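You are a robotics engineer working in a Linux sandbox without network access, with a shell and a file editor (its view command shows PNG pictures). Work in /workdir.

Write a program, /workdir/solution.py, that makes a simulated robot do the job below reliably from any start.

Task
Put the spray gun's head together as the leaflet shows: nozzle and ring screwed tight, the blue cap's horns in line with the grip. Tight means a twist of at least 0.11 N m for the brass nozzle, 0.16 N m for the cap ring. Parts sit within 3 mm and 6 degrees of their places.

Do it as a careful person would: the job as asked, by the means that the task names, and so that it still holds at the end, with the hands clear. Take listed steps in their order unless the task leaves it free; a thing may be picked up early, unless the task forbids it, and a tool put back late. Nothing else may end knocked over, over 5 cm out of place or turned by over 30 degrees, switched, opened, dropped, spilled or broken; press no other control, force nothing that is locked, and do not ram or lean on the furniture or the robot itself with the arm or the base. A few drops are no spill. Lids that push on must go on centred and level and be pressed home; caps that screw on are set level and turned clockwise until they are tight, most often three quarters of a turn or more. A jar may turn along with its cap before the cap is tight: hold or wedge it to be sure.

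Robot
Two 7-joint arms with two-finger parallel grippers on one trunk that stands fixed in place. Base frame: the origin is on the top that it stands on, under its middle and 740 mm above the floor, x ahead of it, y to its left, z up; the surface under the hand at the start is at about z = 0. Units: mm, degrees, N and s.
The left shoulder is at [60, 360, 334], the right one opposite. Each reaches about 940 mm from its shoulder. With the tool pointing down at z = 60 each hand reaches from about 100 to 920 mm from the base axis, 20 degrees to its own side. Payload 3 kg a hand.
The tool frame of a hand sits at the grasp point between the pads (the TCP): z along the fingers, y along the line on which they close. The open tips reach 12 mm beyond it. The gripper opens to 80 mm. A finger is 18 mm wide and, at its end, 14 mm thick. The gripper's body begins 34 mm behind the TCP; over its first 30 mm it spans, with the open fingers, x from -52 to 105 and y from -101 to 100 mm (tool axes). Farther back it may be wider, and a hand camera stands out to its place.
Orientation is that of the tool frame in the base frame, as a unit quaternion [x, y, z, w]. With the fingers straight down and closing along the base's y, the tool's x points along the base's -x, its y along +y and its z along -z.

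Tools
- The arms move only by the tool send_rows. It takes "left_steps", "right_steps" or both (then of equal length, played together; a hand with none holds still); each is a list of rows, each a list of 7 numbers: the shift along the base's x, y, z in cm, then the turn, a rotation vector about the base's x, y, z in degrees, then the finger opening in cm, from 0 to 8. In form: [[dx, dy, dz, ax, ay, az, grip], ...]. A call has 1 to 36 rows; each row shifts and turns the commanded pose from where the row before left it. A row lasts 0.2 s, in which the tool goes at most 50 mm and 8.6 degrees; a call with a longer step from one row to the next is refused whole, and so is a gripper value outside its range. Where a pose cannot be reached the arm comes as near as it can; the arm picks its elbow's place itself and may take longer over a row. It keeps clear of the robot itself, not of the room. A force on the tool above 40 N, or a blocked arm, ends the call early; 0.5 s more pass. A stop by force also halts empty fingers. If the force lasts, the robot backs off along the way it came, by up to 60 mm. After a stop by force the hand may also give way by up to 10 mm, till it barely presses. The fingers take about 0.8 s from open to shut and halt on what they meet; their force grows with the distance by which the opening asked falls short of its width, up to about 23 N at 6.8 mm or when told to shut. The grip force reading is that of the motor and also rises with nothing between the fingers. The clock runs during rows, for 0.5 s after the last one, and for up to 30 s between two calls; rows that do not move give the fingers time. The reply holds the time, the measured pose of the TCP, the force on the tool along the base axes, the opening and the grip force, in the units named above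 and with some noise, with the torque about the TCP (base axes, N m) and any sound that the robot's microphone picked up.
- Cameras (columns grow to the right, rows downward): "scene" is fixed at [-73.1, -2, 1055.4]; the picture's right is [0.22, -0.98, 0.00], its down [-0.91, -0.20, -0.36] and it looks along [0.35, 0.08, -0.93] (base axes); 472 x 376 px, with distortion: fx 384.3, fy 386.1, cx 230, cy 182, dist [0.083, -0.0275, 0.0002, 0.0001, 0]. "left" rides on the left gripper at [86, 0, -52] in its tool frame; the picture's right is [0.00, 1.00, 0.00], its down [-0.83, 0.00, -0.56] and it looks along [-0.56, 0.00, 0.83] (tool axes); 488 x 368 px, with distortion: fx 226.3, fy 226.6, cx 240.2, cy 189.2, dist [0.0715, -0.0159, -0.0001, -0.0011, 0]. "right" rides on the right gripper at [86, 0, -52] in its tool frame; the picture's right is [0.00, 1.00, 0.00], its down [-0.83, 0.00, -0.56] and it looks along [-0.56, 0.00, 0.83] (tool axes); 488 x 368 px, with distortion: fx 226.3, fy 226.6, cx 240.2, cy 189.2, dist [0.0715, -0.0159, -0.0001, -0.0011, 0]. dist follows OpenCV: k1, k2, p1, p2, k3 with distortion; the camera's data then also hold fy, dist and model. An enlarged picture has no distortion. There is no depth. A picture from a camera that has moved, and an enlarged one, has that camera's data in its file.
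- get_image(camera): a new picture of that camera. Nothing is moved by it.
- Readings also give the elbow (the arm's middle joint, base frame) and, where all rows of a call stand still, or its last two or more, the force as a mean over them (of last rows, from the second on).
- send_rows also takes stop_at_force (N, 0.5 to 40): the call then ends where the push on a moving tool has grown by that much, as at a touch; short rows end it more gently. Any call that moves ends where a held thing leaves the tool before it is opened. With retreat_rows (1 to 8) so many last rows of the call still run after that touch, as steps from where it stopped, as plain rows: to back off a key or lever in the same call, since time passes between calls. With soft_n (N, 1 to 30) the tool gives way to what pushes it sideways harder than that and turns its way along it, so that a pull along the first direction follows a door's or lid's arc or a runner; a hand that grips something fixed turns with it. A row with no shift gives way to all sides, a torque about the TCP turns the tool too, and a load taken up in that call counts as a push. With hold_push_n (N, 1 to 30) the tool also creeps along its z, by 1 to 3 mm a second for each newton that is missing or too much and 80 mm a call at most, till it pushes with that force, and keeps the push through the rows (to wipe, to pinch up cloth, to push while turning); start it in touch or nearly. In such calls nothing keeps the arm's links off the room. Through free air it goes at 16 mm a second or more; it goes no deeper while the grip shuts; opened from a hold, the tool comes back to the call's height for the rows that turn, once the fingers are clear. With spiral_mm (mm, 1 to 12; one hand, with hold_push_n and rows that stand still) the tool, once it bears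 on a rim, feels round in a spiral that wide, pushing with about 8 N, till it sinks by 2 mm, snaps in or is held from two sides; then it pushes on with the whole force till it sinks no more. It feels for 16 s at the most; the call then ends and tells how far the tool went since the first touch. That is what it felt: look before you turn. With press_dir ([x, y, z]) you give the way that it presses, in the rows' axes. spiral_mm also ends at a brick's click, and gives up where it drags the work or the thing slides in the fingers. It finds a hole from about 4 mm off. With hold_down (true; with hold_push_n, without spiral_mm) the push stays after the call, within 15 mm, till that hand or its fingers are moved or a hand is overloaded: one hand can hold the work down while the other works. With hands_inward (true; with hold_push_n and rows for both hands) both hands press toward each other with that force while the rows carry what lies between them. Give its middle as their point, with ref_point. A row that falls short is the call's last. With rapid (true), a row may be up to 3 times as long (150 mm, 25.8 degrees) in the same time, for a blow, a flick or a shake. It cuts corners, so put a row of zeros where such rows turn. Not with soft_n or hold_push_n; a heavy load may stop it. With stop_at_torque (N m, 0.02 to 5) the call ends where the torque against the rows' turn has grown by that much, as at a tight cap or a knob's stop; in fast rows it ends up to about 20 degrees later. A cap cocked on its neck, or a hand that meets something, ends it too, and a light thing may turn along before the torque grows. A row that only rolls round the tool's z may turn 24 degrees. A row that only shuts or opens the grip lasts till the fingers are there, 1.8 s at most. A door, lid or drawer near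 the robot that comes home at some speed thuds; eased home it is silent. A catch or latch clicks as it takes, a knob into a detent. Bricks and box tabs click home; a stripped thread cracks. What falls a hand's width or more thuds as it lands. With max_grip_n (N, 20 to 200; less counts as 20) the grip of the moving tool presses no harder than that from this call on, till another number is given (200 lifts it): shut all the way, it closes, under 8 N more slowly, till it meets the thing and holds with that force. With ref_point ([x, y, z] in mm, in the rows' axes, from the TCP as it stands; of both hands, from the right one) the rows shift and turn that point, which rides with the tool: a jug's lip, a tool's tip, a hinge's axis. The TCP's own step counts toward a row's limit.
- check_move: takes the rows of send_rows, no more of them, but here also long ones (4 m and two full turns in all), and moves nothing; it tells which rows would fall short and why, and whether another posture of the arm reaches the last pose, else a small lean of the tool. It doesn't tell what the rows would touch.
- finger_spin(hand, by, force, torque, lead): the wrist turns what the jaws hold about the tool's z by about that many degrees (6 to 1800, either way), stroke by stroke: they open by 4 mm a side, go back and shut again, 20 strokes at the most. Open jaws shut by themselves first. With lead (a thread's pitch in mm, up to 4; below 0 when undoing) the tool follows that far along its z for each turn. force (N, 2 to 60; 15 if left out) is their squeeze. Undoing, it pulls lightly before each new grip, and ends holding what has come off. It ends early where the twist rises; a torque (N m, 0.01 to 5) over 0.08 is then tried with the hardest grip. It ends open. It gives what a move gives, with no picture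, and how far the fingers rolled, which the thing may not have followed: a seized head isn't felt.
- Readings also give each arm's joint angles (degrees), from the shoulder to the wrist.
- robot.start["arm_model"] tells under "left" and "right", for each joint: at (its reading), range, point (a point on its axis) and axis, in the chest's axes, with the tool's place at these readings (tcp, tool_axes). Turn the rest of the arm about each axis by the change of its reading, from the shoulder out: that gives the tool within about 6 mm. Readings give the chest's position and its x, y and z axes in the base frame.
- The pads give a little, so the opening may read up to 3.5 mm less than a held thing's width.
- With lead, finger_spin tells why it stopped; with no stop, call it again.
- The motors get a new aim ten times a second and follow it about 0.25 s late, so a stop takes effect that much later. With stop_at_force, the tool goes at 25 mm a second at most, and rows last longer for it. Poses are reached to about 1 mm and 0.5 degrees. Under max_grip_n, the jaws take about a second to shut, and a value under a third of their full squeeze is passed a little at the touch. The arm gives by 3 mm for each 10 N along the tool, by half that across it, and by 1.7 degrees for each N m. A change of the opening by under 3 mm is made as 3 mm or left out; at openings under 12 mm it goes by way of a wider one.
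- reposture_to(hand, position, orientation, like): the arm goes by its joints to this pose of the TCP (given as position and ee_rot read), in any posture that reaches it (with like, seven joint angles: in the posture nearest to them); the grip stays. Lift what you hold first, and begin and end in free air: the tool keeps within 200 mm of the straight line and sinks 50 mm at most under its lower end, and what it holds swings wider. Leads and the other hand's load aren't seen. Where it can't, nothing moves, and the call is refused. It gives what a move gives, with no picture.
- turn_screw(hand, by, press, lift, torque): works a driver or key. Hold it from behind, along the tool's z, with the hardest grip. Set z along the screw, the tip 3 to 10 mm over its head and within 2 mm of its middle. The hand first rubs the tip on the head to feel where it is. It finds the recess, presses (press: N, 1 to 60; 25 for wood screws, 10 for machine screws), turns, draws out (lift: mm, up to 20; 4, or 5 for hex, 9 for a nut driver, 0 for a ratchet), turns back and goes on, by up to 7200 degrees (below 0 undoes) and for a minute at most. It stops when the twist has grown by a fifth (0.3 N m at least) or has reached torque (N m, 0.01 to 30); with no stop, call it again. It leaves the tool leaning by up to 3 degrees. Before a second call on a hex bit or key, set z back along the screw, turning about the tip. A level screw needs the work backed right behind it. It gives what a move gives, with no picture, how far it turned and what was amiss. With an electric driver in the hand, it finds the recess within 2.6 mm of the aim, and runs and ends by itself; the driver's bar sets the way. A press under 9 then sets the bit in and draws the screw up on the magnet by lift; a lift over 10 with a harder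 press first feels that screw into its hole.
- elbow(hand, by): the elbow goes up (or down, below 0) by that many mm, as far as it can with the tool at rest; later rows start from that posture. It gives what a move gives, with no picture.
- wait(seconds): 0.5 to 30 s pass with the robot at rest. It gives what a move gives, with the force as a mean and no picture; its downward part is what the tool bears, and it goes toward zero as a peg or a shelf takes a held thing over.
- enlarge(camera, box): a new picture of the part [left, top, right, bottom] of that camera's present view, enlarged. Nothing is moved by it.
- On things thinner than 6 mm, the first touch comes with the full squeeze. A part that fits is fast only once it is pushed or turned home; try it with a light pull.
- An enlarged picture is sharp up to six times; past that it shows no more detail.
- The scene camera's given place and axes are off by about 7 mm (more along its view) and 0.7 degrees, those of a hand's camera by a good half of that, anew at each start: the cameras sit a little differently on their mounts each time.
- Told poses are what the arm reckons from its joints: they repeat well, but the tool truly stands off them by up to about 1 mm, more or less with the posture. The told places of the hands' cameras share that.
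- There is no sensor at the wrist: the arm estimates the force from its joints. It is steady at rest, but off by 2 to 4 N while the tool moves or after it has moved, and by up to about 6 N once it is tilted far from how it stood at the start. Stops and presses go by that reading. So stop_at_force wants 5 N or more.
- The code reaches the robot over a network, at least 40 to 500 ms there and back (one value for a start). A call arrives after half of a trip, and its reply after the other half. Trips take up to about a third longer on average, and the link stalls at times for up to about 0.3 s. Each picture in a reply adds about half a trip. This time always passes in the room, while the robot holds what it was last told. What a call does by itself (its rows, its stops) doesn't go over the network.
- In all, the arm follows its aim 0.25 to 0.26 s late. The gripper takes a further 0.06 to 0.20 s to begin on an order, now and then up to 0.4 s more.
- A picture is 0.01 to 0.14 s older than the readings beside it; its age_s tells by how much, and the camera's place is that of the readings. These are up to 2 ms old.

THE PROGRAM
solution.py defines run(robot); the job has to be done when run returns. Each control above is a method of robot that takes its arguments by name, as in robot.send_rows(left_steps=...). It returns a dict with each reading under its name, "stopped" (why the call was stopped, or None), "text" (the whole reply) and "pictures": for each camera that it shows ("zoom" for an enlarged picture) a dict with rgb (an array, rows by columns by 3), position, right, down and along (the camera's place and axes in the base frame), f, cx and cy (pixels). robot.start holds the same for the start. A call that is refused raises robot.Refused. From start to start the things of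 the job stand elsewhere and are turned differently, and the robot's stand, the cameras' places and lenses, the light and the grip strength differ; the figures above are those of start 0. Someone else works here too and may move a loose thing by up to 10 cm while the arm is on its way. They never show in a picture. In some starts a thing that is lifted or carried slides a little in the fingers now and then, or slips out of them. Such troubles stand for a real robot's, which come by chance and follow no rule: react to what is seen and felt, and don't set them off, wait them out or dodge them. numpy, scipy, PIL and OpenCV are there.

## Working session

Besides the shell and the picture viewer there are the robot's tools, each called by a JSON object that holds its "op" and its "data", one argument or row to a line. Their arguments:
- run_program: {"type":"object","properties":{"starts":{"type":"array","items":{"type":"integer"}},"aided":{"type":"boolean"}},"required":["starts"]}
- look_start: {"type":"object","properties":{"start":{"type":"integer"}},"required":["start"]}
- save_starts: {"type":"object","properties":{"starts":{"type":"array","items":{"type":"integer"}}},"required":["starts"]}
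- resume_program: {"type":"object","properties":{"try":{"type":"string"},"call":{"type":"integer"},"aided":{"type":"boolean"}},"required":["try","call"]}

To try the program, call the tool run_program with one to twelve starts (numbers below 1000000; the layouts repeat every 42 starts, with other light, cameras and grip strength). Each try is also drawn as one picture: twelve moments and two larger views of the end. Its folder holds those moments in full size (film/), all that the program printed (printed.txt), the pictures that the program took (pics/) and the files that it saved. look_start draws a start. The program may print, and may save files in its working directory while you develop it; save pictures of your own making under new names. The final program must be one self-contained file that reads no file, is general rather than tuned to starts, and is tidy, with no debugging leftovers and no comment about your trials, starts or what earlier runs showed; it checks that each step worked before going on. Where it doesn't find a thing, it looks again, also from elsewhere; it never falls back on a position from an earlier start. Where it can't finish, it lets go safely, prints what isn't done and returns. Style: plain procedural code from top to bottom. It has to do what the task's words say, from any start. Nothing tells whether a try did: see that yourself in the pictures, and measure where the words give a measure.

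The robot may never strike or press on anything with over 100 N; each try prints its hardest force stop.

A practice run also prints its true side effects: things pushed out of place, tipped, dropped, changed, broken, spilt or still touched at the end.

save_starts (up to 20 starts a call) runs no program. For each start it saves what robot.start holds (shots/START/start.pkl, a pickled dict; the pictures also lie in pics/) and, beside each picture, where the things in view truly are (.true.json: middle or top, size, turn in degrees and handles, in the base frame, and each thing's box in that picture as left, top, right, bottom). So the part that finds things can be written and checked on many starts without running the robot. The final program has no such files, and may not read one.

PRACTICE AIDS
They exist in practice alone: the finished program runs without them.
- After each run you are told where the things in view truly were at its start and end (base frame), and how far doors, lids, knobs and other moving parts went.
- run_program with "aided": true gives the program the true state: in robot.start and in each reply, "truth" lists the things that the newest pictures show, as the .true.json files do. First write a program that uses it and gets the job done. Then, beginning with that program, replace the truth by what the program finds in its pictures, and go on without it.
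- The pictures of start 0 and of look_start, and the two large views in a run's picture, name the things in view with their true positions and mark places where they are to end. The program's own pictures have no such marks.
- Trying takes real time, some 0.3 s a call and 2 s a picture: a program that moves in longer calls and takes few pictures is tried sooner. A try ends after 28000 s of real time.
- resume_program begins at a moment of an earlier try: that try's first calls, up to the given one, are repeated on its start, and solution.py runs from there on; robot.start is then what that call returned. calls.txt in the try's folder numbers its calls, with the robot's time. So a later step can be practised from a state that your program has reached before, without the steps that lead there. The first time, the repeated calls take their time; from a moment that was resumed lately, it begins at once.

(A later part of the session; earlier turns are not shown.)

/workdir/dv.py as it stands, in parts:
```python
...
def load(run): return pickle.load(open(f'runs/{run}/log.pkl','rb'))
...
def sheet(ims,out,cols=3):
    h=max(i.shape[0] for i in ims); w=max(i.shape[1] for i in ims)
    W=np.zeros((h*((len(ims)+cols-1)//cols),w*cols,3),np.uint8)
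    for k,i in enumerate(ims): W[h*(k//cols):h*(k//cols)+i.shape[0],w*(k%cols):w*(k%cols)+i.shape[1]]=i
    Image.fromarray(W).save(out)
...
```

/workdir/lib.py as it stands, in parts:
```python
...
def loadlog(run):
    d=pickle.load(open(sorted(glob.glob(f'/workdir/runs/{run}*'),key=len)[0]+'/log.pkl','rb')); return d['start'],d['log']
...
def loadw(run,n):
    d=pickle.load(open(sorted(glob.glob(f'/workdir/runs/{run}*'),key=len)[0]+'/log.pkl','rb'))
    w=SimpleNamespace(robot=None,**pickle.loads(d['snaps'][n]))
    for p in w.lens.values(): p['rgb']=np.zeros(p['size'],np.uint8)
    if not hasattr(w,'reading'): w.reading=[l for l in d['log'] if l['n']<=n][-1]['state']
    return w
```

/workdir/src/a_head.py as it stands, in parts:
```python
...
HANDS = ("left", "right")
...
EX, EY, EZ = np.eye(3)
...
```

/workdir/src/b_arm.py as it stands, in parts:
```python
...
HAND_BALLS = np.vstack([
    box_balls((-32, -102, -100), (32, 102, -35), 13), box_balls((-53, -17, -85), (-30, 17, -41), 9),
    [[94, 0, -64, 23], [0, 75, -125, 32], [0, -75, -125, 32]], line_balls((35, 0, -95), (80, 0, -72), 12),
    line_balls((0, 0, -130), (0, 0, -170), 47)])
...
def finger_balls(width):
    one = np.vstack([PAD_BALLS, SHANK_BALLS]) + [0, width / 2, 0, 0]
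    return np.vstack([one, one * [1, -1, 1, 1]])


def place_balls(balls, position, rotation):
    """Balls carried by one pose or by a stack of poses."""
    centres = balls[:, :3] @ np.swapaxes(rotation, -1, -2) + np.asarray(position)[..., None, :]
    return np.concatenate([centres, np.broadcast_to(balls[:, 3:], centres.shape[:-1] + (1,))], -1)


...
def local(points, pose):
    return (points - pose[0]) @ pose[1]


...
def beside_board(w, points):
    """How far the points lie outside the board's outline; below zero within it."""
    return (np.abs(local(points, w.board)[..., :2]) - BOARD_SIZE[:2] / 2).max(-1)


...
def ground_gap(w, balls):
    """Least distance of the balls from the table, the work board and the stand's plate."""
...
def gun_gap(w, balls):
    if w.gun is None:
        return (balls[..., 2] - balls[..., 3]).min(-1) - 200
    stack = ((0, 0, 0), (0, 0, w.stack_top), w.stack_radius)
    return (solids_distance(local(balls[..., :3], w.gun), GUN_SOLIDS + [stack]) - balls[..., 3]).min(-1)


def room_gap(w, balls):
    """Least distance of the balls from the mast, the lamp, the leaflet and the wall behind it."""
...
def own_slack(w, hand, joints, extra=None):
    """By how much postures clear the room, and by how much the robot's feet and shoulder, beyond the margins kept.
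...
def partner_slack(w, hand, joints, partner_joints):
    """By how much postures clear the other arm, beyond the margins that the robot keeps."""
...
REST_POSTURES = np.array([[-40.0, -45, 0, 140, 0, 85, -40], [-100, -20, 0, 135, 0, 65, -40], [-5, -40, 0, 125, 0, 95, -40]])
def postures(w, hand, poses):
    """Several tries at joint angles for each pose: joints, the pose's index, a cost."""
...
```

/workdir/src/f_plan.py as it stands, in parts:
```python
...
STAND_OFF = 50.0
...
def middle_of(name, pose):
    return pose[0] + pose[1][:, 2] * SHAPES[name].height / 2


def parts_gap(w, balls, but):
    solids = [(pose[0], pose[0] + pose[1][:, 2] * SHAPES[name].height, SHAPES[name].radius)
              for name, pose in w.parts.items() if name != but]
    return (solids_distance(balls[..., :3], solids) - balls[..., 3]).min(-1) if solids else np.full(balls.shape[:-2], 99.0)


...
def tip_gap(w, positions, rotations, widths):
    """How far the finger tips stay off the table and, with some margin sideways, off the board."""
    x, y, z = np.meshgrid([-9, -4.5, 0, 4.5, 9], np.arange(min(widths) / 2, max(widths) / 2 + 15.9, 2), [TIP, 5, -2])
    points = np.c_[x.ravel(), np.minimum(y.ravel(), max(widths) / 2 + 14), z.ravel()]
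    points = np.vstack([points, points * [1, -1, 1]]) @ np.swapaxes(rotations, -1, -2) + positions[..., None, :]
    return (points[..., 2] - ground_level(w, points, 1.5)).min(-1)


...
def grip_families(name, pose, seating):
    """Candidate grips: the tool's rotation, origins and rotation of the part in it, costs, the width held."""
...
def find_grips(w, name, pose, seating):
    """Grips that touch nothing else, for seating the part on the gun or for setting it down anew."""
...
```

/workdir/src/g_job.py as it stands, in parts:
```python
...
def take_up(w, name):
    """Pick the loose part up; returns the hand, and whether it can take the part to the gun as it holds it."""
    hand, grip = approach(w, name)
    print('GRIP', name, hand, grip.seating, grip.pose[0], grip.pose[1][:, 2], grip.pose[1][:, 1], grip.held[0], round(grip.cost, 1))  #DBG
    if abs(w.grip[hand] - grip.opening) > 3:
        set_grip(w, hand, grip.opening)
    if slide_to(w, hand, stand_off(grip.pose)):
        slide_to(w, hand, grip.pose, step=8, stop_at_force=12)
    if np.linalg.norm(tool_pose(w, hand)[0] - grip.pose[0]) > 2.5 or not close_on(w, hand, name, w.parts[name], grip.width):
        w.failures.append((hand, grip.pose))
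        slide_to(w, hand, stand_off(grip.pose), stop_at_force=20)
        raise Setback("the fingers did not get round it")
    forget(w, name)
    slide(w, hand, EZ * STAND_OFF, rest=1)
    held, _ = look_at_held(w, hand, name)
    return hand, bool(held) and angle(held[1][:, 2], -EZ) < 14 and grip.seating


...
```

```bash
cd /workdir && cat > t8.py <<'E'
from lib import *
import lib,sys
def firstsnap(run,n):
    d=pickle.load(open(f'/workdir/runs/{run}/log.pkl','rb')); k=max(k for k in d['snaps'] if k<=n); return loadw(run,k)
if __name__=='__main__':
  for run,n,name in (('028_start18',49,'nozzle'),('028_start24',65,'nozzle'),('028_start41',57,'nozzle'),('028_start21',10,'seal')):
    w=firstsnap(run,n-1)
    if name not in w.parts: w=firstsnap(run,n-25)
    pose=w.parts[name]; print('==',run,middle_of(name,pose),'axis',pose[1][:,2],'rel gun',local(middle_of(name,pose),w.gun),'beside',beside_board(w,middle_of(name,pose)).round(1))
    for seating in (True,False):
        st=[]
        for tool,origins,rotation,costs,width in grip_families(name,pose,seating):
            positions=pose[0]-origins@tool.T; widths=(width-1,width+8)
            gap=tip_gap(w,positions,tool,widths); cost=np.where(gap>1,costs,np.inf); k=cost.argmin()
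            if not np.isfinite(cost[k]): st.append((99,gap.max(),0,0,0,0,0,0,0,width)); continue
            way = positions[k] + np.array([0 * EZ, -tool[:, 2] * STAND_OFF / 2, -tool[:, 2] * STAND_OFF, EZ * 25, EZ * STAND_OFF]); R=np.tile(tool,(5,1,1))
            body=place_balls(HAND_BALLS,way,R); f=place_balls(np.vstack([finger_balls(x) for x in widths]),way,R)
            st.append((cost[k],gap[k],ground_gap(w,body).min()-4,gun_gap(w,body).min()-6,room_gap(w,body).min()-6,parts_gap(w,body,name).min()-3,gun_gap(w,f).min()-3,room_gap(w,f).min()-4,parts_gap(w,f,name).min()-2,width))
        st=np.array(st); ok=st[st[:,0]<99] if len(st) else st
        print(seating,len(st),len(ok),'maxgap',st[:,1].max() if len(st) else None,'grips',len(find_grips(w,name,pose,seating)))
        if len(ok): print(ok[np.argsort(-ok[:,2:9].min(1))][:3].round(1))
E
python3 t8.py
```

```text
== 028_start18 [400.25  99.43  18.45] axis [0.23 0.97 0.02] rel gun [  90.05  103.58 -129.91] beside -45.7
True 0 0 maxgap None grips 0
False 132 76 maxgap 3.21262419664804 grips 0
[[ 2.4  1.  12.6 -6.6 17.5 14.1 29.  70.6 26.  19.2]
 [14.3  1.2 26.5 -7.3 18.4 14.5 28.2 71.5 27.6 19.2]
 [ 5.9  1.2 25.3 -7.7 15.5 11.7 29.7 69.7 24.6 19.2]]
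== 028_start24 [ 345.6  -309.36   18.15] axis [-0.42  0.91 -0.01] rel gun [  87.66   46.38 -130.49] beside -48.9
True 0 0 maxgap None grips 0
False 132 68 maxgap 2.843880388004367 grips 0
[[ 16.7   1.1  34.   -1.   12.4 119.9  25.9  88.3 173.6  24. ]
 [ 16.3   1.7  33.8  -8.   34.3 113.2  28.5  85.7 171.2  24. ]
 [ 16.7   1.1  28.6 -16.8  60.7 107.8  10.9  85.  168.7  24. ]]
== 028_start41 [ 298.58 -103.71   18.41] axis [-0.27  0.96  0.  ] rel gun [  88.28  -98.3  -129.89] beside -44.9
True 0 0 maxgap None grips 0
False 132 76 maxgap 3.137637116864937 grips 0
[[14.4  1.  21.7 -3.6 -4.9 37.1 22.  50.8 79.1 19.2]
 [14.3  1.1 26.6 -6.5 -3.1 41.8 21.7 51.5 84.1 19.2]
 [14.4  1.2 16.9  1.1 -7.1 29.9 23.5 49.8 72.3 19.2]]Traceback (most recent call last):
  File "/workdir/t8.py", line 7, in <module>
    w=firstsnap(run,n-1)
  File "/workdir/t8.py", line 4, in firstsnap
    d=pickle.load(open(f'/workdir/runs/{run}/log.pkl','rb')); k=max(k for k in d['snaps'] if k<=n); return loadw(run,k)
                                                                ~~~^^^^^^^^^^^^^^^^^^^^^^^^^^^^^^^
ValueError: max() iterable argument is empty
```

```bash
cd /workdir && python3 - <<'E'
from lib import *
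ims=[]
for s in (18,24,41,21):
    st,log=loadlog(f'028_start{s}')
    l=[l for l in log if 'dist' in l['pic'] and l['n']>5][0]
    ims.append(cv2.resize(l['pic']['rgb'][60:330,60:430],None,fx=2,fy=2,interpolation=cv2.INTER_CUBIC))
sheet(ims,'pics/s1.png',2)
E
```

```text
(no output)
```

View /workdir/pics/s1.png

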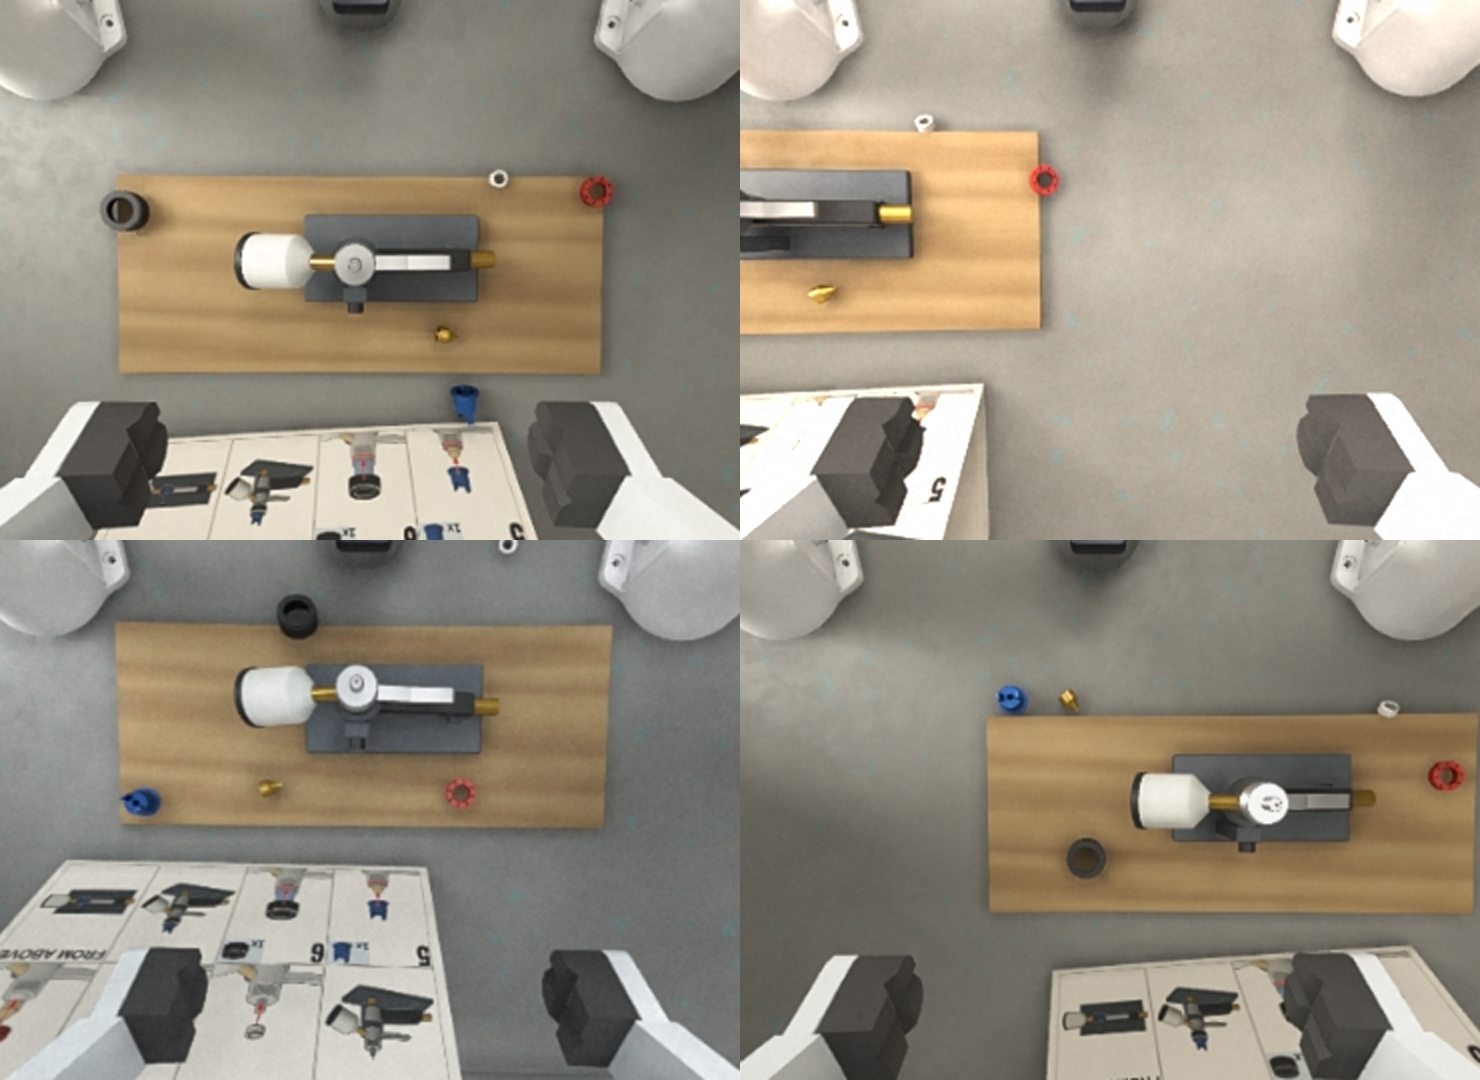

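```bash
cd /workdir && sed -n '1,30p' runs/028_start21/dbg.txt | sed -E 's/ T\[[^]]*\]//; s/ F\[[^]]*\]//; s/ +/ /g' | cut -c1-150 | grep -v "^ \[[0-9]*\] [0-9.]* send" | head -24; cat > t9.py <<'E'
from t8 import *
w=firstsnap('028_start21',60); name='seal'
if name not in w.parts: w=firstsnap('028_start21',11)
d=pickle.load(open(f'/workdir/runs/028_start21/log.pkl','rb')); print(sorted(d['snaps'])[:5])
w=loadw('028_start21',sorted(d['snaps'])[1]); print(w.parts.keys())
for l in d['log']:
    if l['parts'] and 'seal' in l['parts']: w.parts=l['parts']; break
pose=w.parts[name]; print(middle_of(name,pose),pose[1][:,2],beside_board(w,middle_of(name,pose)))
for seating in (True,False):
    g=find_grips(w,name,pose,seating); print(seating,len(g))
    for x in g[:5]: print(round(x.cost,1),x.pose[0],x.pose[1][:,2],x.pose[1][:,1],x.held[0])
    for h in HANDS:
        if g:
            j,o,c=postures(w,h,[x.pose for x in g[:40]]); 
            if len(j):
                room,own=own_slack(w,h,j); ps=np.max([partner_slack(w,h,j,r) for r in REST_POSTURES],0); k=np.argsort(-np.minimum(np.minimum(room,own),ps))[:3]
                print(h,len(j),np.c_[room,own,ps,c,o][k].round(), j[k[0]].round())
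E
python3 t9.py
```

```text
 [1] 1.6 wait r {'seconds': 1} p[521.0, -12.5, 375.6] w80.0/0.1 q[33, 4, 5, 108, 0, 69, 37] 
 [8] 4.6 repost l p[299.2, 560.9, 457.7] w80.0/0.0 q[-41, -45, 0, 140, 0, 85, -40] dq1 
 [9] 6.2 repost r p[337.2, -0.6, 452.2] w80.0/0.0 q[34, -5, 8, 106, 22, 103, 42] dq7 
 [11] 8.4 repost r p[387.4, 147.7, 451.9] w80.0/0.0 q[46, 23, 4, 70, 24, 108, 52] dq3 
 recognise seal [210.9 329.7 9.9] 44 [72. 79. 99.]
 recognise nozzle [199.6 -32.2 9. ] 90 [ 72. 90. 100.]
 recognise baffle [287.3 392.5 12.4] 1 [82. 73. 99.]
 recognise cap [ 195.9 -100.3 18. ] 0 [ 77. 93. 100.]
 recognise ring [379. -15.3 21.7] 1 [76. 91. 99.]
SNAP 19 8.4
The seal: no hand gets at it. Beginning again.
SNAP 19 8.4
 [20] 26.2 repost r p[278.6, 275.5, 362.4] w80.0/0.1 q[61, 32, 2, 70, 27, 94, 61] dq1 
 recognise seal [ -74.2 -116.2 9.6] 97 [47. 6. 48.]
 recognise seal [ 224.3 -115.4 18.6] 48 [49. 0. 0.]
 recognise seal [ 234.7 -142.1 9.8] 52 [8. 0. 7.]
 recognise nozzle [199.6 -32.2 9.7] 89 [76. 89. 99.]
 recognise baffle [287.1 392. 13.5] 1 [78. 69. 99.]
 recognise cap [ 195.7 -100.9 17.9] 0 [ 73. 77. 100.]
 recognise ring [378.8 -15.7 21.1] 1 [ 74. 83. 100.]
 [29] 36.9 repost r p[357.2, 147.7, 452.5] w80.0/0.0 q[52, 18, -2, 77, 26, 105, 52] dq2 
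 recognise seal [-60.9 47.7 9.4] 89 [ 9. 0. 18.]
 recognise seal [-55.5 84.3 10. ] 125 [64. 0. 9.]
 recognise seal [-62.3 36.4 9.5] 92 [14. 0. 0.]Traceback (most recent call last):
  File "/workdir/t9.py", line 3, in <module>
    if name not in w.parts: w=firstsnap('028_start21',11)
                              ~~~~~~~~~^^^^^^^^^^^^^^^^^^
  File "/workdir/t8.py", line 4, in firstsnap
    d=pickle.load(open(f'/workdir/runs/{run}/log.pkl','rb')); k=max(k for k in d['snaps'] if k<=n); return loadw(run,k)
                                                                ~~~^^^^^^^^^^^^^^^^^^^^^^^^^^^^^^^
ValueError: max() iterable argument is empty
```

```bash
cd /workdir && f(){ sed -n "/\[$2\]/,/\[$3\]/p" runs/028_start$1/dbg.txt | sed -E 's/ T\[[^]]*\]//; s/ +/ /g; s/'"'"'//g; s/send_r //; s/stop_at_force/saf/' | cut -c1-${4:-170}; }; echo 7a; grep -n -A8 "LEVEL nozzle" runs/028_start7/dbg.txt | sed -E 's/ T\[[^]]*\]//; s/ +/ /g' | cut -c1-130 | head -10; grep "on gun nozzle" runs/028_start7/dbg.txt; echo 7b;  f 7 171 181 250; echo 19; f 19 174 180 250; echo 24; f 24 117 120 330
```

```text
7a
112:LEVEL nozzle [ 0.5 0.6 10.3]
113:LEVEL nozzle [ 0.5 0.6 10.3]
114- [97] 169.8 send_r l p[308.2, -4.1, 173.9] F[-0.1, 0.3, -0.1] w29.0/0.0 q[51, -3, 5, 150, -5, 30, 46] 
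115-SNAP 97 169.8
116- [98] 171.0 send_r l p[307.6, -4.8, 207.2] F[0.0, 1.1, 0.6] w29.0/0.1 q[52, -8, 5, 150, -4, 35, 45] 
117- [99] 172.0 send_r l p[309.4, -4.7, 207.5] F[-1.0, 2.1, -0.8] w29.0/0.0 q[52, -7, 4, 147, 0, 40, 41] 
118- head [309.4 -4.8 148.9] [-0.1 0.2 -0.1] 0.63
119- on gun nozzle [-1. 0.3 10.7] [0.9 5.1 0. ] 0.66
120- [101] 173.0 send_r l p[309.4, -4.7, 207.5] F[-0.9, 2.1, -0.7] w29.0/0.1 q[52, -7, 4, 147, 0, 40, 41] 
121- [102] 174.9 send_r l {'stop_at_force': 10} p[309.8, -5.1, 174.9] F[0.0, 1.4, 1.2] w29.0/0.1 q[52, -2, 4, 148, 0, 34, 41] 
   on gun nozzle [-1.   0.3 10.7] [0.9 5.1 0. ] 0.66
   on gun nozzle [-0.8  0.3 10.7] [1.  4.9 0. ] 0.66
   on gun nozzle [-1.   0.3 10.6] [0.9 5.2 0. ] 0.67
   on gun nozzle [-0.9  0.2 10.6] [0.7 5.  0. ] 0.66
   on gun nozzle [-1.  -0.  10.8] [-1.2  4.8  0. ] 0.64
   on gun nozzle [-0.2 -0.4  8.6] [-1.   0.4  0. ] 0.75
   on gun nozzle [-0.1 -0.2  9. ] [-1.3  0.6 -0. ] 0.74
7b
 [171] 530.8 repost r p[381.9, -387.7, 538.1] F[-0.3, -1.4, 0.3] w43.0/0.0 q[-4, -40, 0, 125, 0, 95, -39] dq1 
 [172] 531.8 l p[382.7, 388.2, 538.1] F[-1.2, 1.9, -0.3] w40.5/0.0 q[-4, -40, 0, 125, 0, 95, -40] 
 [173] 533.7 repost l p[550.5, 163.4, 498.7] F[0.6, 1.4, -0.2] w40.5/0.1 q[16, -1, 9, 94, -7, 94, -89] dq4 
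 [174] 535.6 repost l p[527.2, -148.1, 324.8] F[0.1, 3.0, 1.2] w40.5/0.0 q[41, 38, 14, 64, -15, 93, -138] dq3 
 [175] 537.6 repost l p[304.5, -331.0, 64.9] F[0.0, 1.7, 2.0] w40.5/0.1 q[66, 78, 18, 31, -21, 92, -188] dq3 
 recognise cap [ 301.7 -318.1 13.4] 96 [ 76. 88. 100.]
 board [-0. -1.4] [0.1]
GRIP cap left False [ 301.5 -316.1 17.5] [-0. 0.4 -0.9] [-1. -0.1 -0. ] [-13.6 0. 8.4] 3.0
 [177] 544.3 l p[304.0, -330.3, 64.6] F[0.5, 2.0, 0.5] w40.5/0.0 q[68, 80, 17, 25, -20, 95, -188] [left hand out of reach, approached as far as the arm can: row 1 (row 1: the arm is stretched; short by 6.0 mm and 4.0 degrees)]
 [178] 545.0 l {saf: 20} p[303.9, -330.1, 64.6] F[0.5, 2.0, 0.7] w40.5/0.0 q[68, 80, 17, 25, -20, 95, -188] [left hand out of reach, approached as far as the arm can: row 1 (row 1: the arm is stretched; short by 7.0 mm and 4.0 degrees)]
The cap: the fingers did not get round it. Beginning again.
SNAP 178 545.0
 [179] 547.4 repost l p[564.6, -151.9, 309.2] F[0.1, 1.4, 2.1] w40.5/0.1 q[43, 50, 9, 44, -13, 100, -153] dq3 
 [180] 548.8 repost l p[634.1, -0.1, 384.3] F[-1.3, 0.7, -0.4] w40.5/0.1 q[29, 34, 8, 60, -11, 98, -134] dq37 stopped (left hand): the force on the tool passed its limit at 40 N (the readings are from after the stop); the commanded pose is now the me
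 [181] 550.0 repost l p[565.2, -151.7, 309.1] F[-0.4, 3.6, 0.6] w40.5/0.2 q[43, 50, 10, 44, -14, 101, -153] dq1 [stops so far: 1, the hardest at 40 N]
19
 [174] 453.3 repost l p[334.4, -166.3, 279.4] F[-1.2, 1.0, -0.4] w58.1/0.0 q[49, 12, 13, 112, -1, 58, -83] dq3 
 [175] 455.2 repost l p[345.3, -246.3, 339.4] F[-0.6, 0.0, -0.4] w58.1/0.1 q[54, 24, 13, 85, -3, 74, -62] dq3 
 [176] 457.5 repost l p[334.2, -356.2, 75.0] F[-0.1, -1.0, 0.1] w58.1/0.0 q[67, 65, 5, 53, -8, 68, -22] dq0 
 recognise ring [ 334.3 -350.3 15.6] 13 [84. 86. 89.]
 board [0. 0.6] [0.9]
GRIP ring left True [ 334.3 -352.4 24.6] [-0. 0.2 -1. ] [1. 0. 0.] [ 0. 0. 19.8] 0.5
 [178] 460.9 l p[333.9, -360.0, 74.5] F[-0.1, -0.8, -0.3] w58.1/0.0 q[70, 77, 1, 30, -5, 83, -20] [left hand out of reach, approached as far as the arm can: row 2 (row 2: the arm is stretched; short by 4.0 mm and 3.0 degrees)]
 [179] 462.1 l {saf: 20} p[333.6, -359.1, 73.8] F[0.8, -0.9, 0.1] w58.1/0.1 q[70, 78, 1, 27, -5, 84, -20] [left hand out of reach, approached as far as the arm can: row 1 (row 1: the arm is stretched; short by 5.0 mm and 3.0 degrees)]
The ring: the fingers did not get round it. Beginning again.
SNAP 179 462.1
 [180] 465.4 repost l p[363.1, -256.7, 361.1] F[-0.5, -0.6, -0.7] w58.1/0.1 q[56, 40, -1, 56, 27, 102, 57] dq2 
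24
```

```bash
cd /workdir && ls && wc -l src/*.py && cat mk.sh && cat src/a_head.py src/b_arm.py
```

```text
__pycache__
am.py
base0.py
devhead.py
dv.py
e.py
e0.py
e1.py
e10.py
e11.py
e2.py
e3.py
e4.py
e5.py
e6.py
e7.py
e8.py
e9.py
ed.py
ex0.py
lg.sh
lib.py
mk.sh
mont.py
mount0.pkl
pads.pkl
pics
res.pkl
runs
shots
sm.py
snap.py
solution.py
src
src_old1
start0
t1.py
t2.py
t3.py
t4.py
t5.py
t6.py
t7.py
t8.py
t9.py
tab.py
tr.py
v1.py
v10.py
v11.py
v12.py
v13.py
v14.py
v2.py
v3.py
v4.py
v5.py
v6.py
v7.py
v8.py
v9.py
   83 src/a_head.py
  316 src/b_arm.py
  288 src/c_fit.py
  277 src/d_move.py
  407 src/e_look.py
  204 src/f_plan.py
  413 src/g_job.py
 1988 total
#!/bin/bash
# usage: mk.sh experiment.py  -> dev solution
cd /workdir; cat src/[a-y]_*.py > solution.py; echo "VERBOSE=${2:-True}" >> solution.py; cat $1 >> solution.py; cat devhead.py >> solution.py; python3 -m py_compile solution.py
"""Assemble the spray gun's head: seal, nozzle, baffle, air cap, cap ring.

Lengths are in mm, angles in degrees. A pose is a pair (position, rotation matrix)
in the base frame. A part's own frame has its origin in the middle of its lower
face and z along its axis.
"""
import itertools
from types import SimpleNamespace

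import cv2
import numpy as np
from scipy.sparse.csgraph import dijkstra
from scipy.spatial import ConvexHull
from scipy.spatial.transform import Rotation

HANDS = ("left", "right")
ORDER = ("seal", "nozzle", "baffle", "cap", "ring")
# How high a part's lower face is over the head's face: once it is set on, and once it is home.
SET_ON = {"seal": 0.0, "nozzle": 12.0, "baffle": 0.0, "cap": 9.0, "ring": -1.0}
HOME = {"seal": 0.0, "nozzle": 9.0, "baffle": 0.0, "cap": 9.0, "ring": -6.0}
# The height of a part's lower face at which it meets its tightest place on the way down.
ENTRY = {"seal": 16.0, "nozzle": 16.0, "baffle": 20.0, "cap": 20.0, "ring": 15.0}
# How far each may sit off its place on the head, sideways and in height.
PLAY = {"head": (0.01, 0.01, 0.01), "seal": (0.15, 0.15, 0.2), "nozzle": (0.1, 0.1, 0.3), "baffle": (0.4, 0.4, 0.2),
        "cap": (0.5, 0.5, 0.2), "ring": (0.2, 0.2, 0.4)}
# The tilts of a part's axis at which it lies still on a level surface.
RESTING_TILTS = {"seal": (0, 90), "nozzle": (0, 90, 120), "baffle": (0, 90), "cap": (0, 96), "ring": (0, 90, 180)}
REVERSIBLE = ("seal", "baffle")
EX, EY, EZ = np.eye(3)
DOWN = np.diag([-1.0, 1.0, -1.0])


class Trouble(Exception):
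    """The job cannot go on; the text says why."""


class Setback(Exception):
    """A step did not work out and is to be begun again; the text says which."""


# ---------------------------------------------------------------- geometry

def unit(v):
    v = np.asarray(v, float)
    return v / np.maximum(np.linalg.norm(v, axis=-1, keepdims=True), 1e-9)


def turn(rotvec):
    return Rotation.from_rotvec(rotvec, degrees=True).as_matrix()


def rotvec(matrix):
    return Rotation.from_matrix(matrix).as_rotvec(degrees=True)


def angle(a, b):
    return np.degrees(np.arccos(np.clip(np.sum(unit(a) * unit(b), -1), -1, 1)))


def swing(a, b):
    """The shortest rotation that takes direction a to direction b."""
    normal = np.cross(a, b)
    if np.linalg.norm(normal) < 1e-6:
        normal = np.cross(a, [0.6, 0.48, 0.64])
    return turn(unit(normal) * angle(a, b))


def compose(a, b):
    return a[0] + a[1] @ b[0], a[1] @ b[1]


def inverse(a):
    return -a[1].T @ a[0], a[1].T


def shifted(pose, shift):
    return pose[0] + shift, pose[1]


def leaning(yaw, lean):
    """Fingers down, turned by yaw; a positive lean lowers the camera's side."""
    return turn(EZ * yaw) @ DOWN @ turn(-EY * lean)


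# ---------------------------------------------------------------- arm and room model

def box_balls(low, high, radius):
    """Balls (x, y, z, radius) that line the inside of a box."""
    low, high = np.minimum(low, high) + radius, np.maximum(low, high) - radius
    counts = np.ceil((high - low) / (1.8 * radius)).astype(int) + 1
    return np.array([[*(low + (high - low) * np.array(i) / np.maximum(counts - 1, 1)), radius]
                     for i in itertools.product(*map(range, counts))
                     if any(k in (0, n - 1) for k, n in zip(i, counts))])


def line_balls(a, b, radius):
    count = int(np.linalg.norm(np.subtract(b, a)) / radius) + 2
    return np.c_[np.linspace(a, b, count), np.full(count, radius)]


HAND_BALLS = np.vstack([
    box_balls((-32, -102, -100), (32, 102, -35), 13), box_balls((-53, -17, -85), (-30, 17, -41), 9),
    [[94, 0, -64, 23], [0, 75, -125, 32], [0, -75, -125, 32]], line_balls((35, 0, -95), (80, 0, -72), 12),
    line_balls((0, 0, -130), (0, 0, -170), 47)])
PAD_BALLS = box_balls((-9, 0, -5), (9, 14, 12), 3.5)
SHANK_BALLS = np.vstack([box_balls((-10.5, 12, -37), (10.5, 28, -18), 7), box_balls((-9.5, 8, -20), (9.5, 21, -4), 6)])


def finger_balls(width):
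    one = np.vstack([PAD_BALLS, SHANK_BALLS]) + [0, width / 2, 0, 0]
    return np.vstack([one, one * [1, -1, 1, 1]])


def place_balls(balls, position, rotation):
    """Balls carried by one pose or by a stack of poses."""
    centres = balls[:, :3] @ np.swapaxes(rotation, -1, -2) + np.asarray(position)[..., None, :]
    return np.concatenate([centres, np.broadcast_to(balls[:, 3:], centres.shape[:-1] + (1,))], -1)


def make_arm(start, hand):
    """The arm's joints, and balls that cover its links, at the readings of the start.

    blocked collects the postures at which the arm has met something.
    """
    told = start["arm_model"][hand]
    chest, axes = np.array(start["chest position"]), np.array(start["chest axes"]).T
    point = np.array(told["point"]) @ axes.T + chest
    axis = unit(np.array(told["axis"]) @ axes.T)
    tool = np.array(told["tcp"]) @ axes.T + chest, Rotation.from_matrix(axes @ np.array(told["tool_axes"]).T).as_matrix()
    shoulder, elbow, wrist = point[1], point[3], point[4]
    along = axis[4] * np.sign(axis[4] @ (wrist - elbow))
    aside = axis[5]
    links = {
        1: np.vstack([line_balls(shoulder - 65 * axis[1], shoulder + 65 * axis[1], 62),
                      line_balls(shoulder, point[2] - 60 * unit(point[2] - shoulder), 62)]),
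        2: line_balls(elbow - 55 * axis[3], elbow + 55 * axis[3], 58),
        4: np.vstack([line_balls(wrist - 350 * along, wrist - 210 * along, 58),
                      line_balls(wrist - 190 * along + 65 * aside, wrist + 85 * aside, 42),
                      line_balls(wrist, wrist + 45 * aside, 55)]),
        5: line_balls(tool[0] - 190 * tool[1][:, 2], tool[0] - 245 * tool[1][:, 2], 48)}
    return SimpleNamespace(at=np.array(told["at"]), range=np.array(told["range"]), point=point, axis=axis,
                           tool=tool, links=links, foot=shoulder * [1, 1, 0], blocked=[])


def joint_motions(arm, joints):
    """How each link is displaced at these joint angles (a stack of them)."""
    position, rotation = np.zeros((len(joints), 3)), np.tile(np.eye(3), (len(joints), 1, 1))
    motions = []
    for j in range(7):
        step = turn((joints[:, j, None] - arm.at[j]) * arm.axis[j])
        position = position + np.einsum("nij,nj->ni", rotation, arm.point[j] - step @ arm.point[j])
        rotation = rotation @ step
        motions.append((position, rotation))
    return motions


def tool_poses(arm, motions):
    position, rotation = motions[6]
    return position + rotation @ arm.tool[0], rotation @ arm.tool[1]


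def solve_joints(arm, positions, rotations, joints, rounds=40, centring=0.25):
    """Damped least squares from the given joints; also tells which poses were reached."""
    joints = np.array(joints, float)
    low, high = arm.range.T + [[3], [-3]]
    for k in range(rounds + 1):
        motions = joint_motions(arm, joints)
        position, rotation = tool_poses(arm, motions)
        error = np.c_[(positions - position) / 300, np.radians(rotvec(rotations @ rotation.transpose(0, 2, 1)))]
        if k == rounds:
            return joints, np.linalg.norm(error, axis=1) < 0.005
        axes = np.stack([m[1] @ a for m, a in zip(motions, arm.axis)], 1)
        points = np.stack([m[0] + m[1] @ p for m, p in zip(motions, arm.point)], 1)
        jacobian_t = np.concatenate([np.cross(axes, position[:, None] - points) / 300, axes], 2)
        jacobian = jacobian_t.transpose(0, 2, 1)
        away = np.clip(1 - (joints - low) / 35, 0, 1) ** 2 - np.clip(1 - (high - joints) / 35, 0, 1) ** 2
        bias = away * (centring if k < rounds - 6 else 0.0)
        wanted = error - np.einsum("nij,nj->ni", jacobian, bias)
        step = bias + (jacobian_t @ np.linalg.solve(jacobian @ jacobian_t + 0.002 * np.eye(6), wanted[..., None]))[..., 0]
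        step *= np.minimum(1, 0.5 / np.maximum(np.abs(step).max(1, keepdims=True), 1e-9))
        joints = np.clip(joints + np.degrees(step), low, high)


def link_balls(arm, motions):
    return np.concatenate([place_balls(balls, *motions[j]) for j, balls in arm.links.items()], 1)


def box_distance(points, low, high):
    over = np.maximum(np.subtract(low, points), points - high)
    return np.linalg.norm(np.maximum(over, 0), axis=-1) + np.minimum(over.max(-1), 0)


def rod_distance(points, a, b, radius):
    """Distance to a flat-ended cylinder from a to b."""
    length = np.linalg.norm(np.subtract(b, a))
    axis = np.subtract(b, a) / length
    offset = points - a
    along = offset @ axis
    radial = np.sqrt(np.maximum(np.sum(offset ** 2, -1) - along ** 2, 0)) - radius
    axial = np.abs(along - length / 2) - length / 2
    return np.hypot(np.maximum(radial, 0), np.maximum(axial, 0)) + np.minimum(np.maximum(radial, axial), 0)


def solids_distance(points, solids):
    """Distance to the nearest of some boxes (low, high) and cylinders (a, b, radius)."""
    return np.min([(box_distance if len(s) == 2 else rod_distance)(points, *s) for s in solids], 0)


def local(points, pose):
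    return (points - pose[0]) @ pose[1]


# The gun's frame: origin in the middle of the head's face, y toward the grip.
HEAD_HEIGHT = 149.0
GUN_SOLIDS = [((0, 0, -130), (0, 0, 0), 19), ((0, 0, -70), (0, 0, -48), 27), ((-9, 15, -62), (9, 107, -26)),
              ((0, 0, -82), (0, 162, -118), 19), ((0, -15, -28), (0, -46, -38), 9), ((0, -44, -37), (0, -62, -42), 22),
              ((0, -60, -41), (0, -114, -58), 30), ((15, -14, -130), (58, 14, -44))]
PLATE = (-50, -60, -HEAD_HEIGHT), (50, 140, -130)
MAST_SOLIDS = [((0, 0, 0), (0, 0, 50), 51), ((-75, -28, 45), (68, 28, 100)), ((-12, 0, 60), (-95, 0, 1000), 20)]
BOARD_SIZE = np.array([230.0, 560.0, 9.0])
# The leaflet's frame: origin in the middle of its lower edge, z up its face, x into it.
LEAFLET_SIZE = np.array([420.0, 297.0])
LEAFLET_LEAN = 27.0
# The studio lamp that hangs over the table's right end: its near lower corner in the board's frame, and its box.
LAMP_CORNER = np.array([-25.0, -850, 400]), turn(EZ * -36) @ turn(EY * -10)
LAMP_BOX = (0, -850, 0), (380, 0, 900)


def foot_solids(arm):
    return [(arm.foot, arm.foot + 300 * EZ, 60), (arm.foot, arm.foot + 40 * EZ, 70),
            (arm.foot + [-155, -98, 0], arm.foot + [30, 98, 18]), (arm.foot + [-155, -70, 0], arm.foot + [10, 70, 95])]


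def beside_board(w, points):
    """How far the points lie outside the board's outline; below zero within it."""
    return (np.abs(local(points, w.board)[..., :2]) - BOARD_SIZE[:2] / 2).max(-1)


def ground_level(w, points, margin):
    """The height of the table, the board or the stand's plate under the points, each taken wider by the margin."""
    on_plate = box_distance(local(points, w.gun)[..., :2], PLATE[0][:2], PLATE[1][:2]) < margin
    return np.where(on_plate, HEAD_HEIGHT + PLATE[1][2], np.where(beside_board(w, points) < margin, BOARD_SIZE[2], 0))


def ground_gap(w, balls):
    """Least distance of the balls from the table, the work board and the stand's plate."""
    points = balls[..., :3]
    gap = points[..., 2]
    if w.gun is not None:
        gap = np.min([gap, box_distance(local(points, w.board), -BOARD_SIZE / 2, BOARD_SIZE / 2),
                      box_distance(local(points, w.gun), *PLATE)], 0)
    return (gap - balls[..., 3]).min(-1)


def gun_gap(w, balls):
    if w.gun is None:
        return (balls[..., 2] - balls[..., 3]).min(-1) - 200
    stack = ((0, 0, 0), (0, 0, w.stack_top), w.stack_radius)
    return (solids_distance(local(balls[..., :3], w.gun), GUN_SOLIDS + [stack]) - balls[..., 3]).min(-1)


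def room_gap(w, balls):
    """Least distance of the balls from the mast, the lamp, the leaflet and the wall behind it."""
    points = balls[..., :3]
    gaps = [solids_distance(points, MAST_SOLIDS), points[..., 0] + 330]
    if w.gun is None:
        gaps.append(box_distance(points, (100, -2000, 380), (900, -660, 2000)))
    else:
        gaps.append(box_distance(local(points - w.board[0], LAMP_CORNER), *LAMP_BOX) - 20)
    if w.leaflet is None:
        gaps.append(box_distance(points, (380, -900, 0), (900, 900, 275)))
    else:
        half, height = LEAFLET_SIZE[0] / 2 + 10, LEAFLET_SIZE[1] + 8
        gaps += [box_distance(local(points, w.leaflet), (-3, -half, -150), (200, half, height)),
                 w.leaflet[0][0] + 270 - points[..., 0]]
    return (np.min(gaps, 0) - balls[..., 3]).min(-1)


def balls_gap(a, b):
    apart = np.sum(a[..., :3] ** 2, -1)[..., None] + np.sum(b[..., :3] ** 2, -1)[..., None, :] \
        - 2 * a[..., :3] @ np.swapaxes(b[..., :3], -1, -2)
    return (np.sqrt(np.maximum(apart, 0)) - a[..., 3:] - b[..., None, :, 3]).min((-1, -2))


def joints_of(w, hand):
    return np.array(w.reading[hand + "_joint angles"])


def other(hand):
    return HANDS[1 - HANDS.index(hand)]


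def own_slack(w, hand, joints, extra=None):
    """By how much postures clear the room, and by how much the robot's feet and shoulder, beyond the margins kept.

    The balls in extra (fingers, a held part) ride on the tool and are to travel freely.
    """
    arm = w.arms[hand]
    motions = joint_motions(arm, joints)
    tool = tool_poses(arm, motions)
    links, body = link_balls(arm, motions), place_balls(HAND_BALLS, *tool)
    room = [ground_gap(w, links) - 20, gun_gap(w, links) - 15, room_gap(w, links) - 12, room_gap(w, body) - 6]
    room += [np.abs(joints - blocked)[:, :4].max(1) - 10 for blocked in arm.blocked]
    if extra is not None:
        body = np.concatenate([body, place_balls(extra, *tool)], 1)
        room += [ground_gap(w, body) - 45, gun_gap(w, body) - 14, room_gap(w, body) - 14]
    front = np.concatenate([links[:, -len(arm.links[5]) - 3:], body], 1)
    feet = foot_solids(arm) + foot_solids(w.arms[other(hand)])
    return np.min(room, 0), np.minimum((solids_distance(front[..., :3], feet) - front[..., 3]).min(-1) - 35,
                                       balls_gap(front, links[:, :len(arm.links[1])]) - 25)


def partner_slack(w, hand, joints, partner_joints):
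    """By how much postures clear the other arm, beyond the margins that the robot keeps."""
    balls = [np.concatenate([link_balls(arm, motions), place_balls(HAND_BALLS[::3], *tool_poses(arm, motions))], 1)
             for arm, stack in ((w.arms[hand], joints), (w.arms[other(hand)], partner_joints[None]))
             for motions in [joint_motions(arm, stack)]]
    balls[1][0, :len(w.arms[hand].links[1]), 3] += 30
    return balls_gap(balls[0], balls[1][0]) - 45


def posture_slack(w, hand, joints, extra, ease):
    """The least slack of each posture; the margins toward the robot itself are eased by this much."""
    room, own = own_slack(w, hand, joints, extra)
    return np.minimum(room, np.minimum(own, partner_slack(w, hand, joints, joints_of(w, other(hand)))) + ease)


def limit_margin(arm, joints):
    return np.minimum(joints - arm.range[:, 0], arm.range[:, 1] - joints)


REST_POSTURES = np.array([[-40.0, -45, 0, 140, 0, 85, -40], [-100, -20, 0, 135, 0, 65, -40], [-5, -40, 0, 125, 0, 95, -40]])


def postures(w, hand, poses):
    """Several tries at joint angles for each pose: joints, the pose's index, a cost."""
    arm = w.arms[hand]
    inward = -np.sign(arm.foot[1])
    seeds, owners = [], []
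    for index, (position, rotation) in enumerate(poses):
        wrist = position - 207 * rotation[:, 2] - arm.foot
        heading = inward * np.degrees(np.arctan2(wrist[1], wrist[0]))
        for swivel, roll in itertools.product((-55, 0, 55), (-130, 30)):
            seeds.append([heading - swivel, 10 if np.hypot(*wrist[:2]) > 450 else -20, swivel, 125, 0, 60, roll])
            owners.append(index)
    owners = np.array(owners)
    positions, rotations = np.array([p[0] for p in poses]), np.array([p[1] for p in poses])
    joints, reached = solve_joints(arm, positions[owners], rotations[owners], seeds)
    joints, owners = joints[reached], owners[reached]
    tight = np.clip(1 - limit_margin(arm, joints) / 30, 0, 1) ** 2
    straight_wrist = np.clip(1 - joints[:, 5] / 25, 0, 1)
    return joints, owners, 10 * tight.sum(1) + 8 * straight_wrist + np.abs(joints[:, [2, 4]]).sum(1) / 60


def way_is_free(w, hand, a, b, extra, ease):
    count = int(np.abs(b - a).max() / 2.5) + 2
    slack = posture_slack(w, hand, np.linspace(a, b, count), extra, ease)
    # An end that lies inside the margins may be left, as long as the way only gets freer from there.
    way = np.abs(b - a).max() * np.linspace(0, 1, count)
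    needed = np.minimum(0, np.minimum(slack[0] - 2 + 0.3 * way, slack[-1] - 2 + 0.3 * way[::-1]))
    return bool(np.all(slack >= needed))


def joint_route(w, hand, goal, extra, ease):
    """Postures that lead from the present one to the goal, straight between them; None if there are none."""
    arm, start = w.arms[hand], joints_of(w, hand)
    if way_is_free(w, hand, start, goal, extra, ease):
        return [goal]
    nodes, line = [start, goal], np.linspace(start, goal, 5)
    position, rotation = tool_poses(arm, joint_motions(arm, line))
    for height in (0.0, 180.0, 260.0, 340.0, 420.0):
        raised = np.c_[position[:, :2], np.maximum(position[:, 2] + 50, height)]
        joints, reached = solve_joints(arm, raised, rotation, line, 15)
        nodes += list(joints[reached])
    for folded in ([-55, 0, 148, 0, 85], [-20, 0, 115, 0, 85]):
        nodes += [np.r_[end[0] + 0.7 * end[2], folded, end[6]] for end in (start, goal)]
    spread = np.random.default_rng(0).normal(size=(80, 7)) * [25, 15, 20, 15, 20, 20, 20]
    scattered = np.vstack([np.linspace(nodes[-2], nodes[-1], 40), np.linspace(start, goal, 40)]) + spread
    nodes = np.vstack([nodes, np.clip(scattered, *(arm.range.T + [[8], [-8]]))])
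    nodes = nodes[np.r_[True, True, posture_slack(w, hand, nodes[2:], extra, ease) > 0]]
    high = np.maximum(tool_poses(arm, joint_motions(arm, nodes))[0][:, 2] - 250, 0) * (0.15 if hand in w.held else 0)
    length = np.linalg.norm((nodes[:, None] - nodes) * [1, 1, 1, 1, 0.5, 0.5, 0.2], axis=2) + 15 + high + high[:, None]
    checked = set()
    for _ in range(200):
        total, before = dijkstra(np.where(np.isfinite(length), length, 0), indices=1, return_predecessors=True)
        if not np.isfinite(total[0]):
            break
        route = [0]
        while route[-1] != 1:
            route.append(before[route[-1]])
        for leg in zip(route, route[1:]):
            if leg not in checked and not way_is_free(w, hand, nodes[leg[0]], nodes[leg[1]], extra, ease):
                length[leg] = length[leg[::-1]] = np.inf
                break
            checked.add(leg)
        else:
            return list(nodes[route[1:]])
    return None
```

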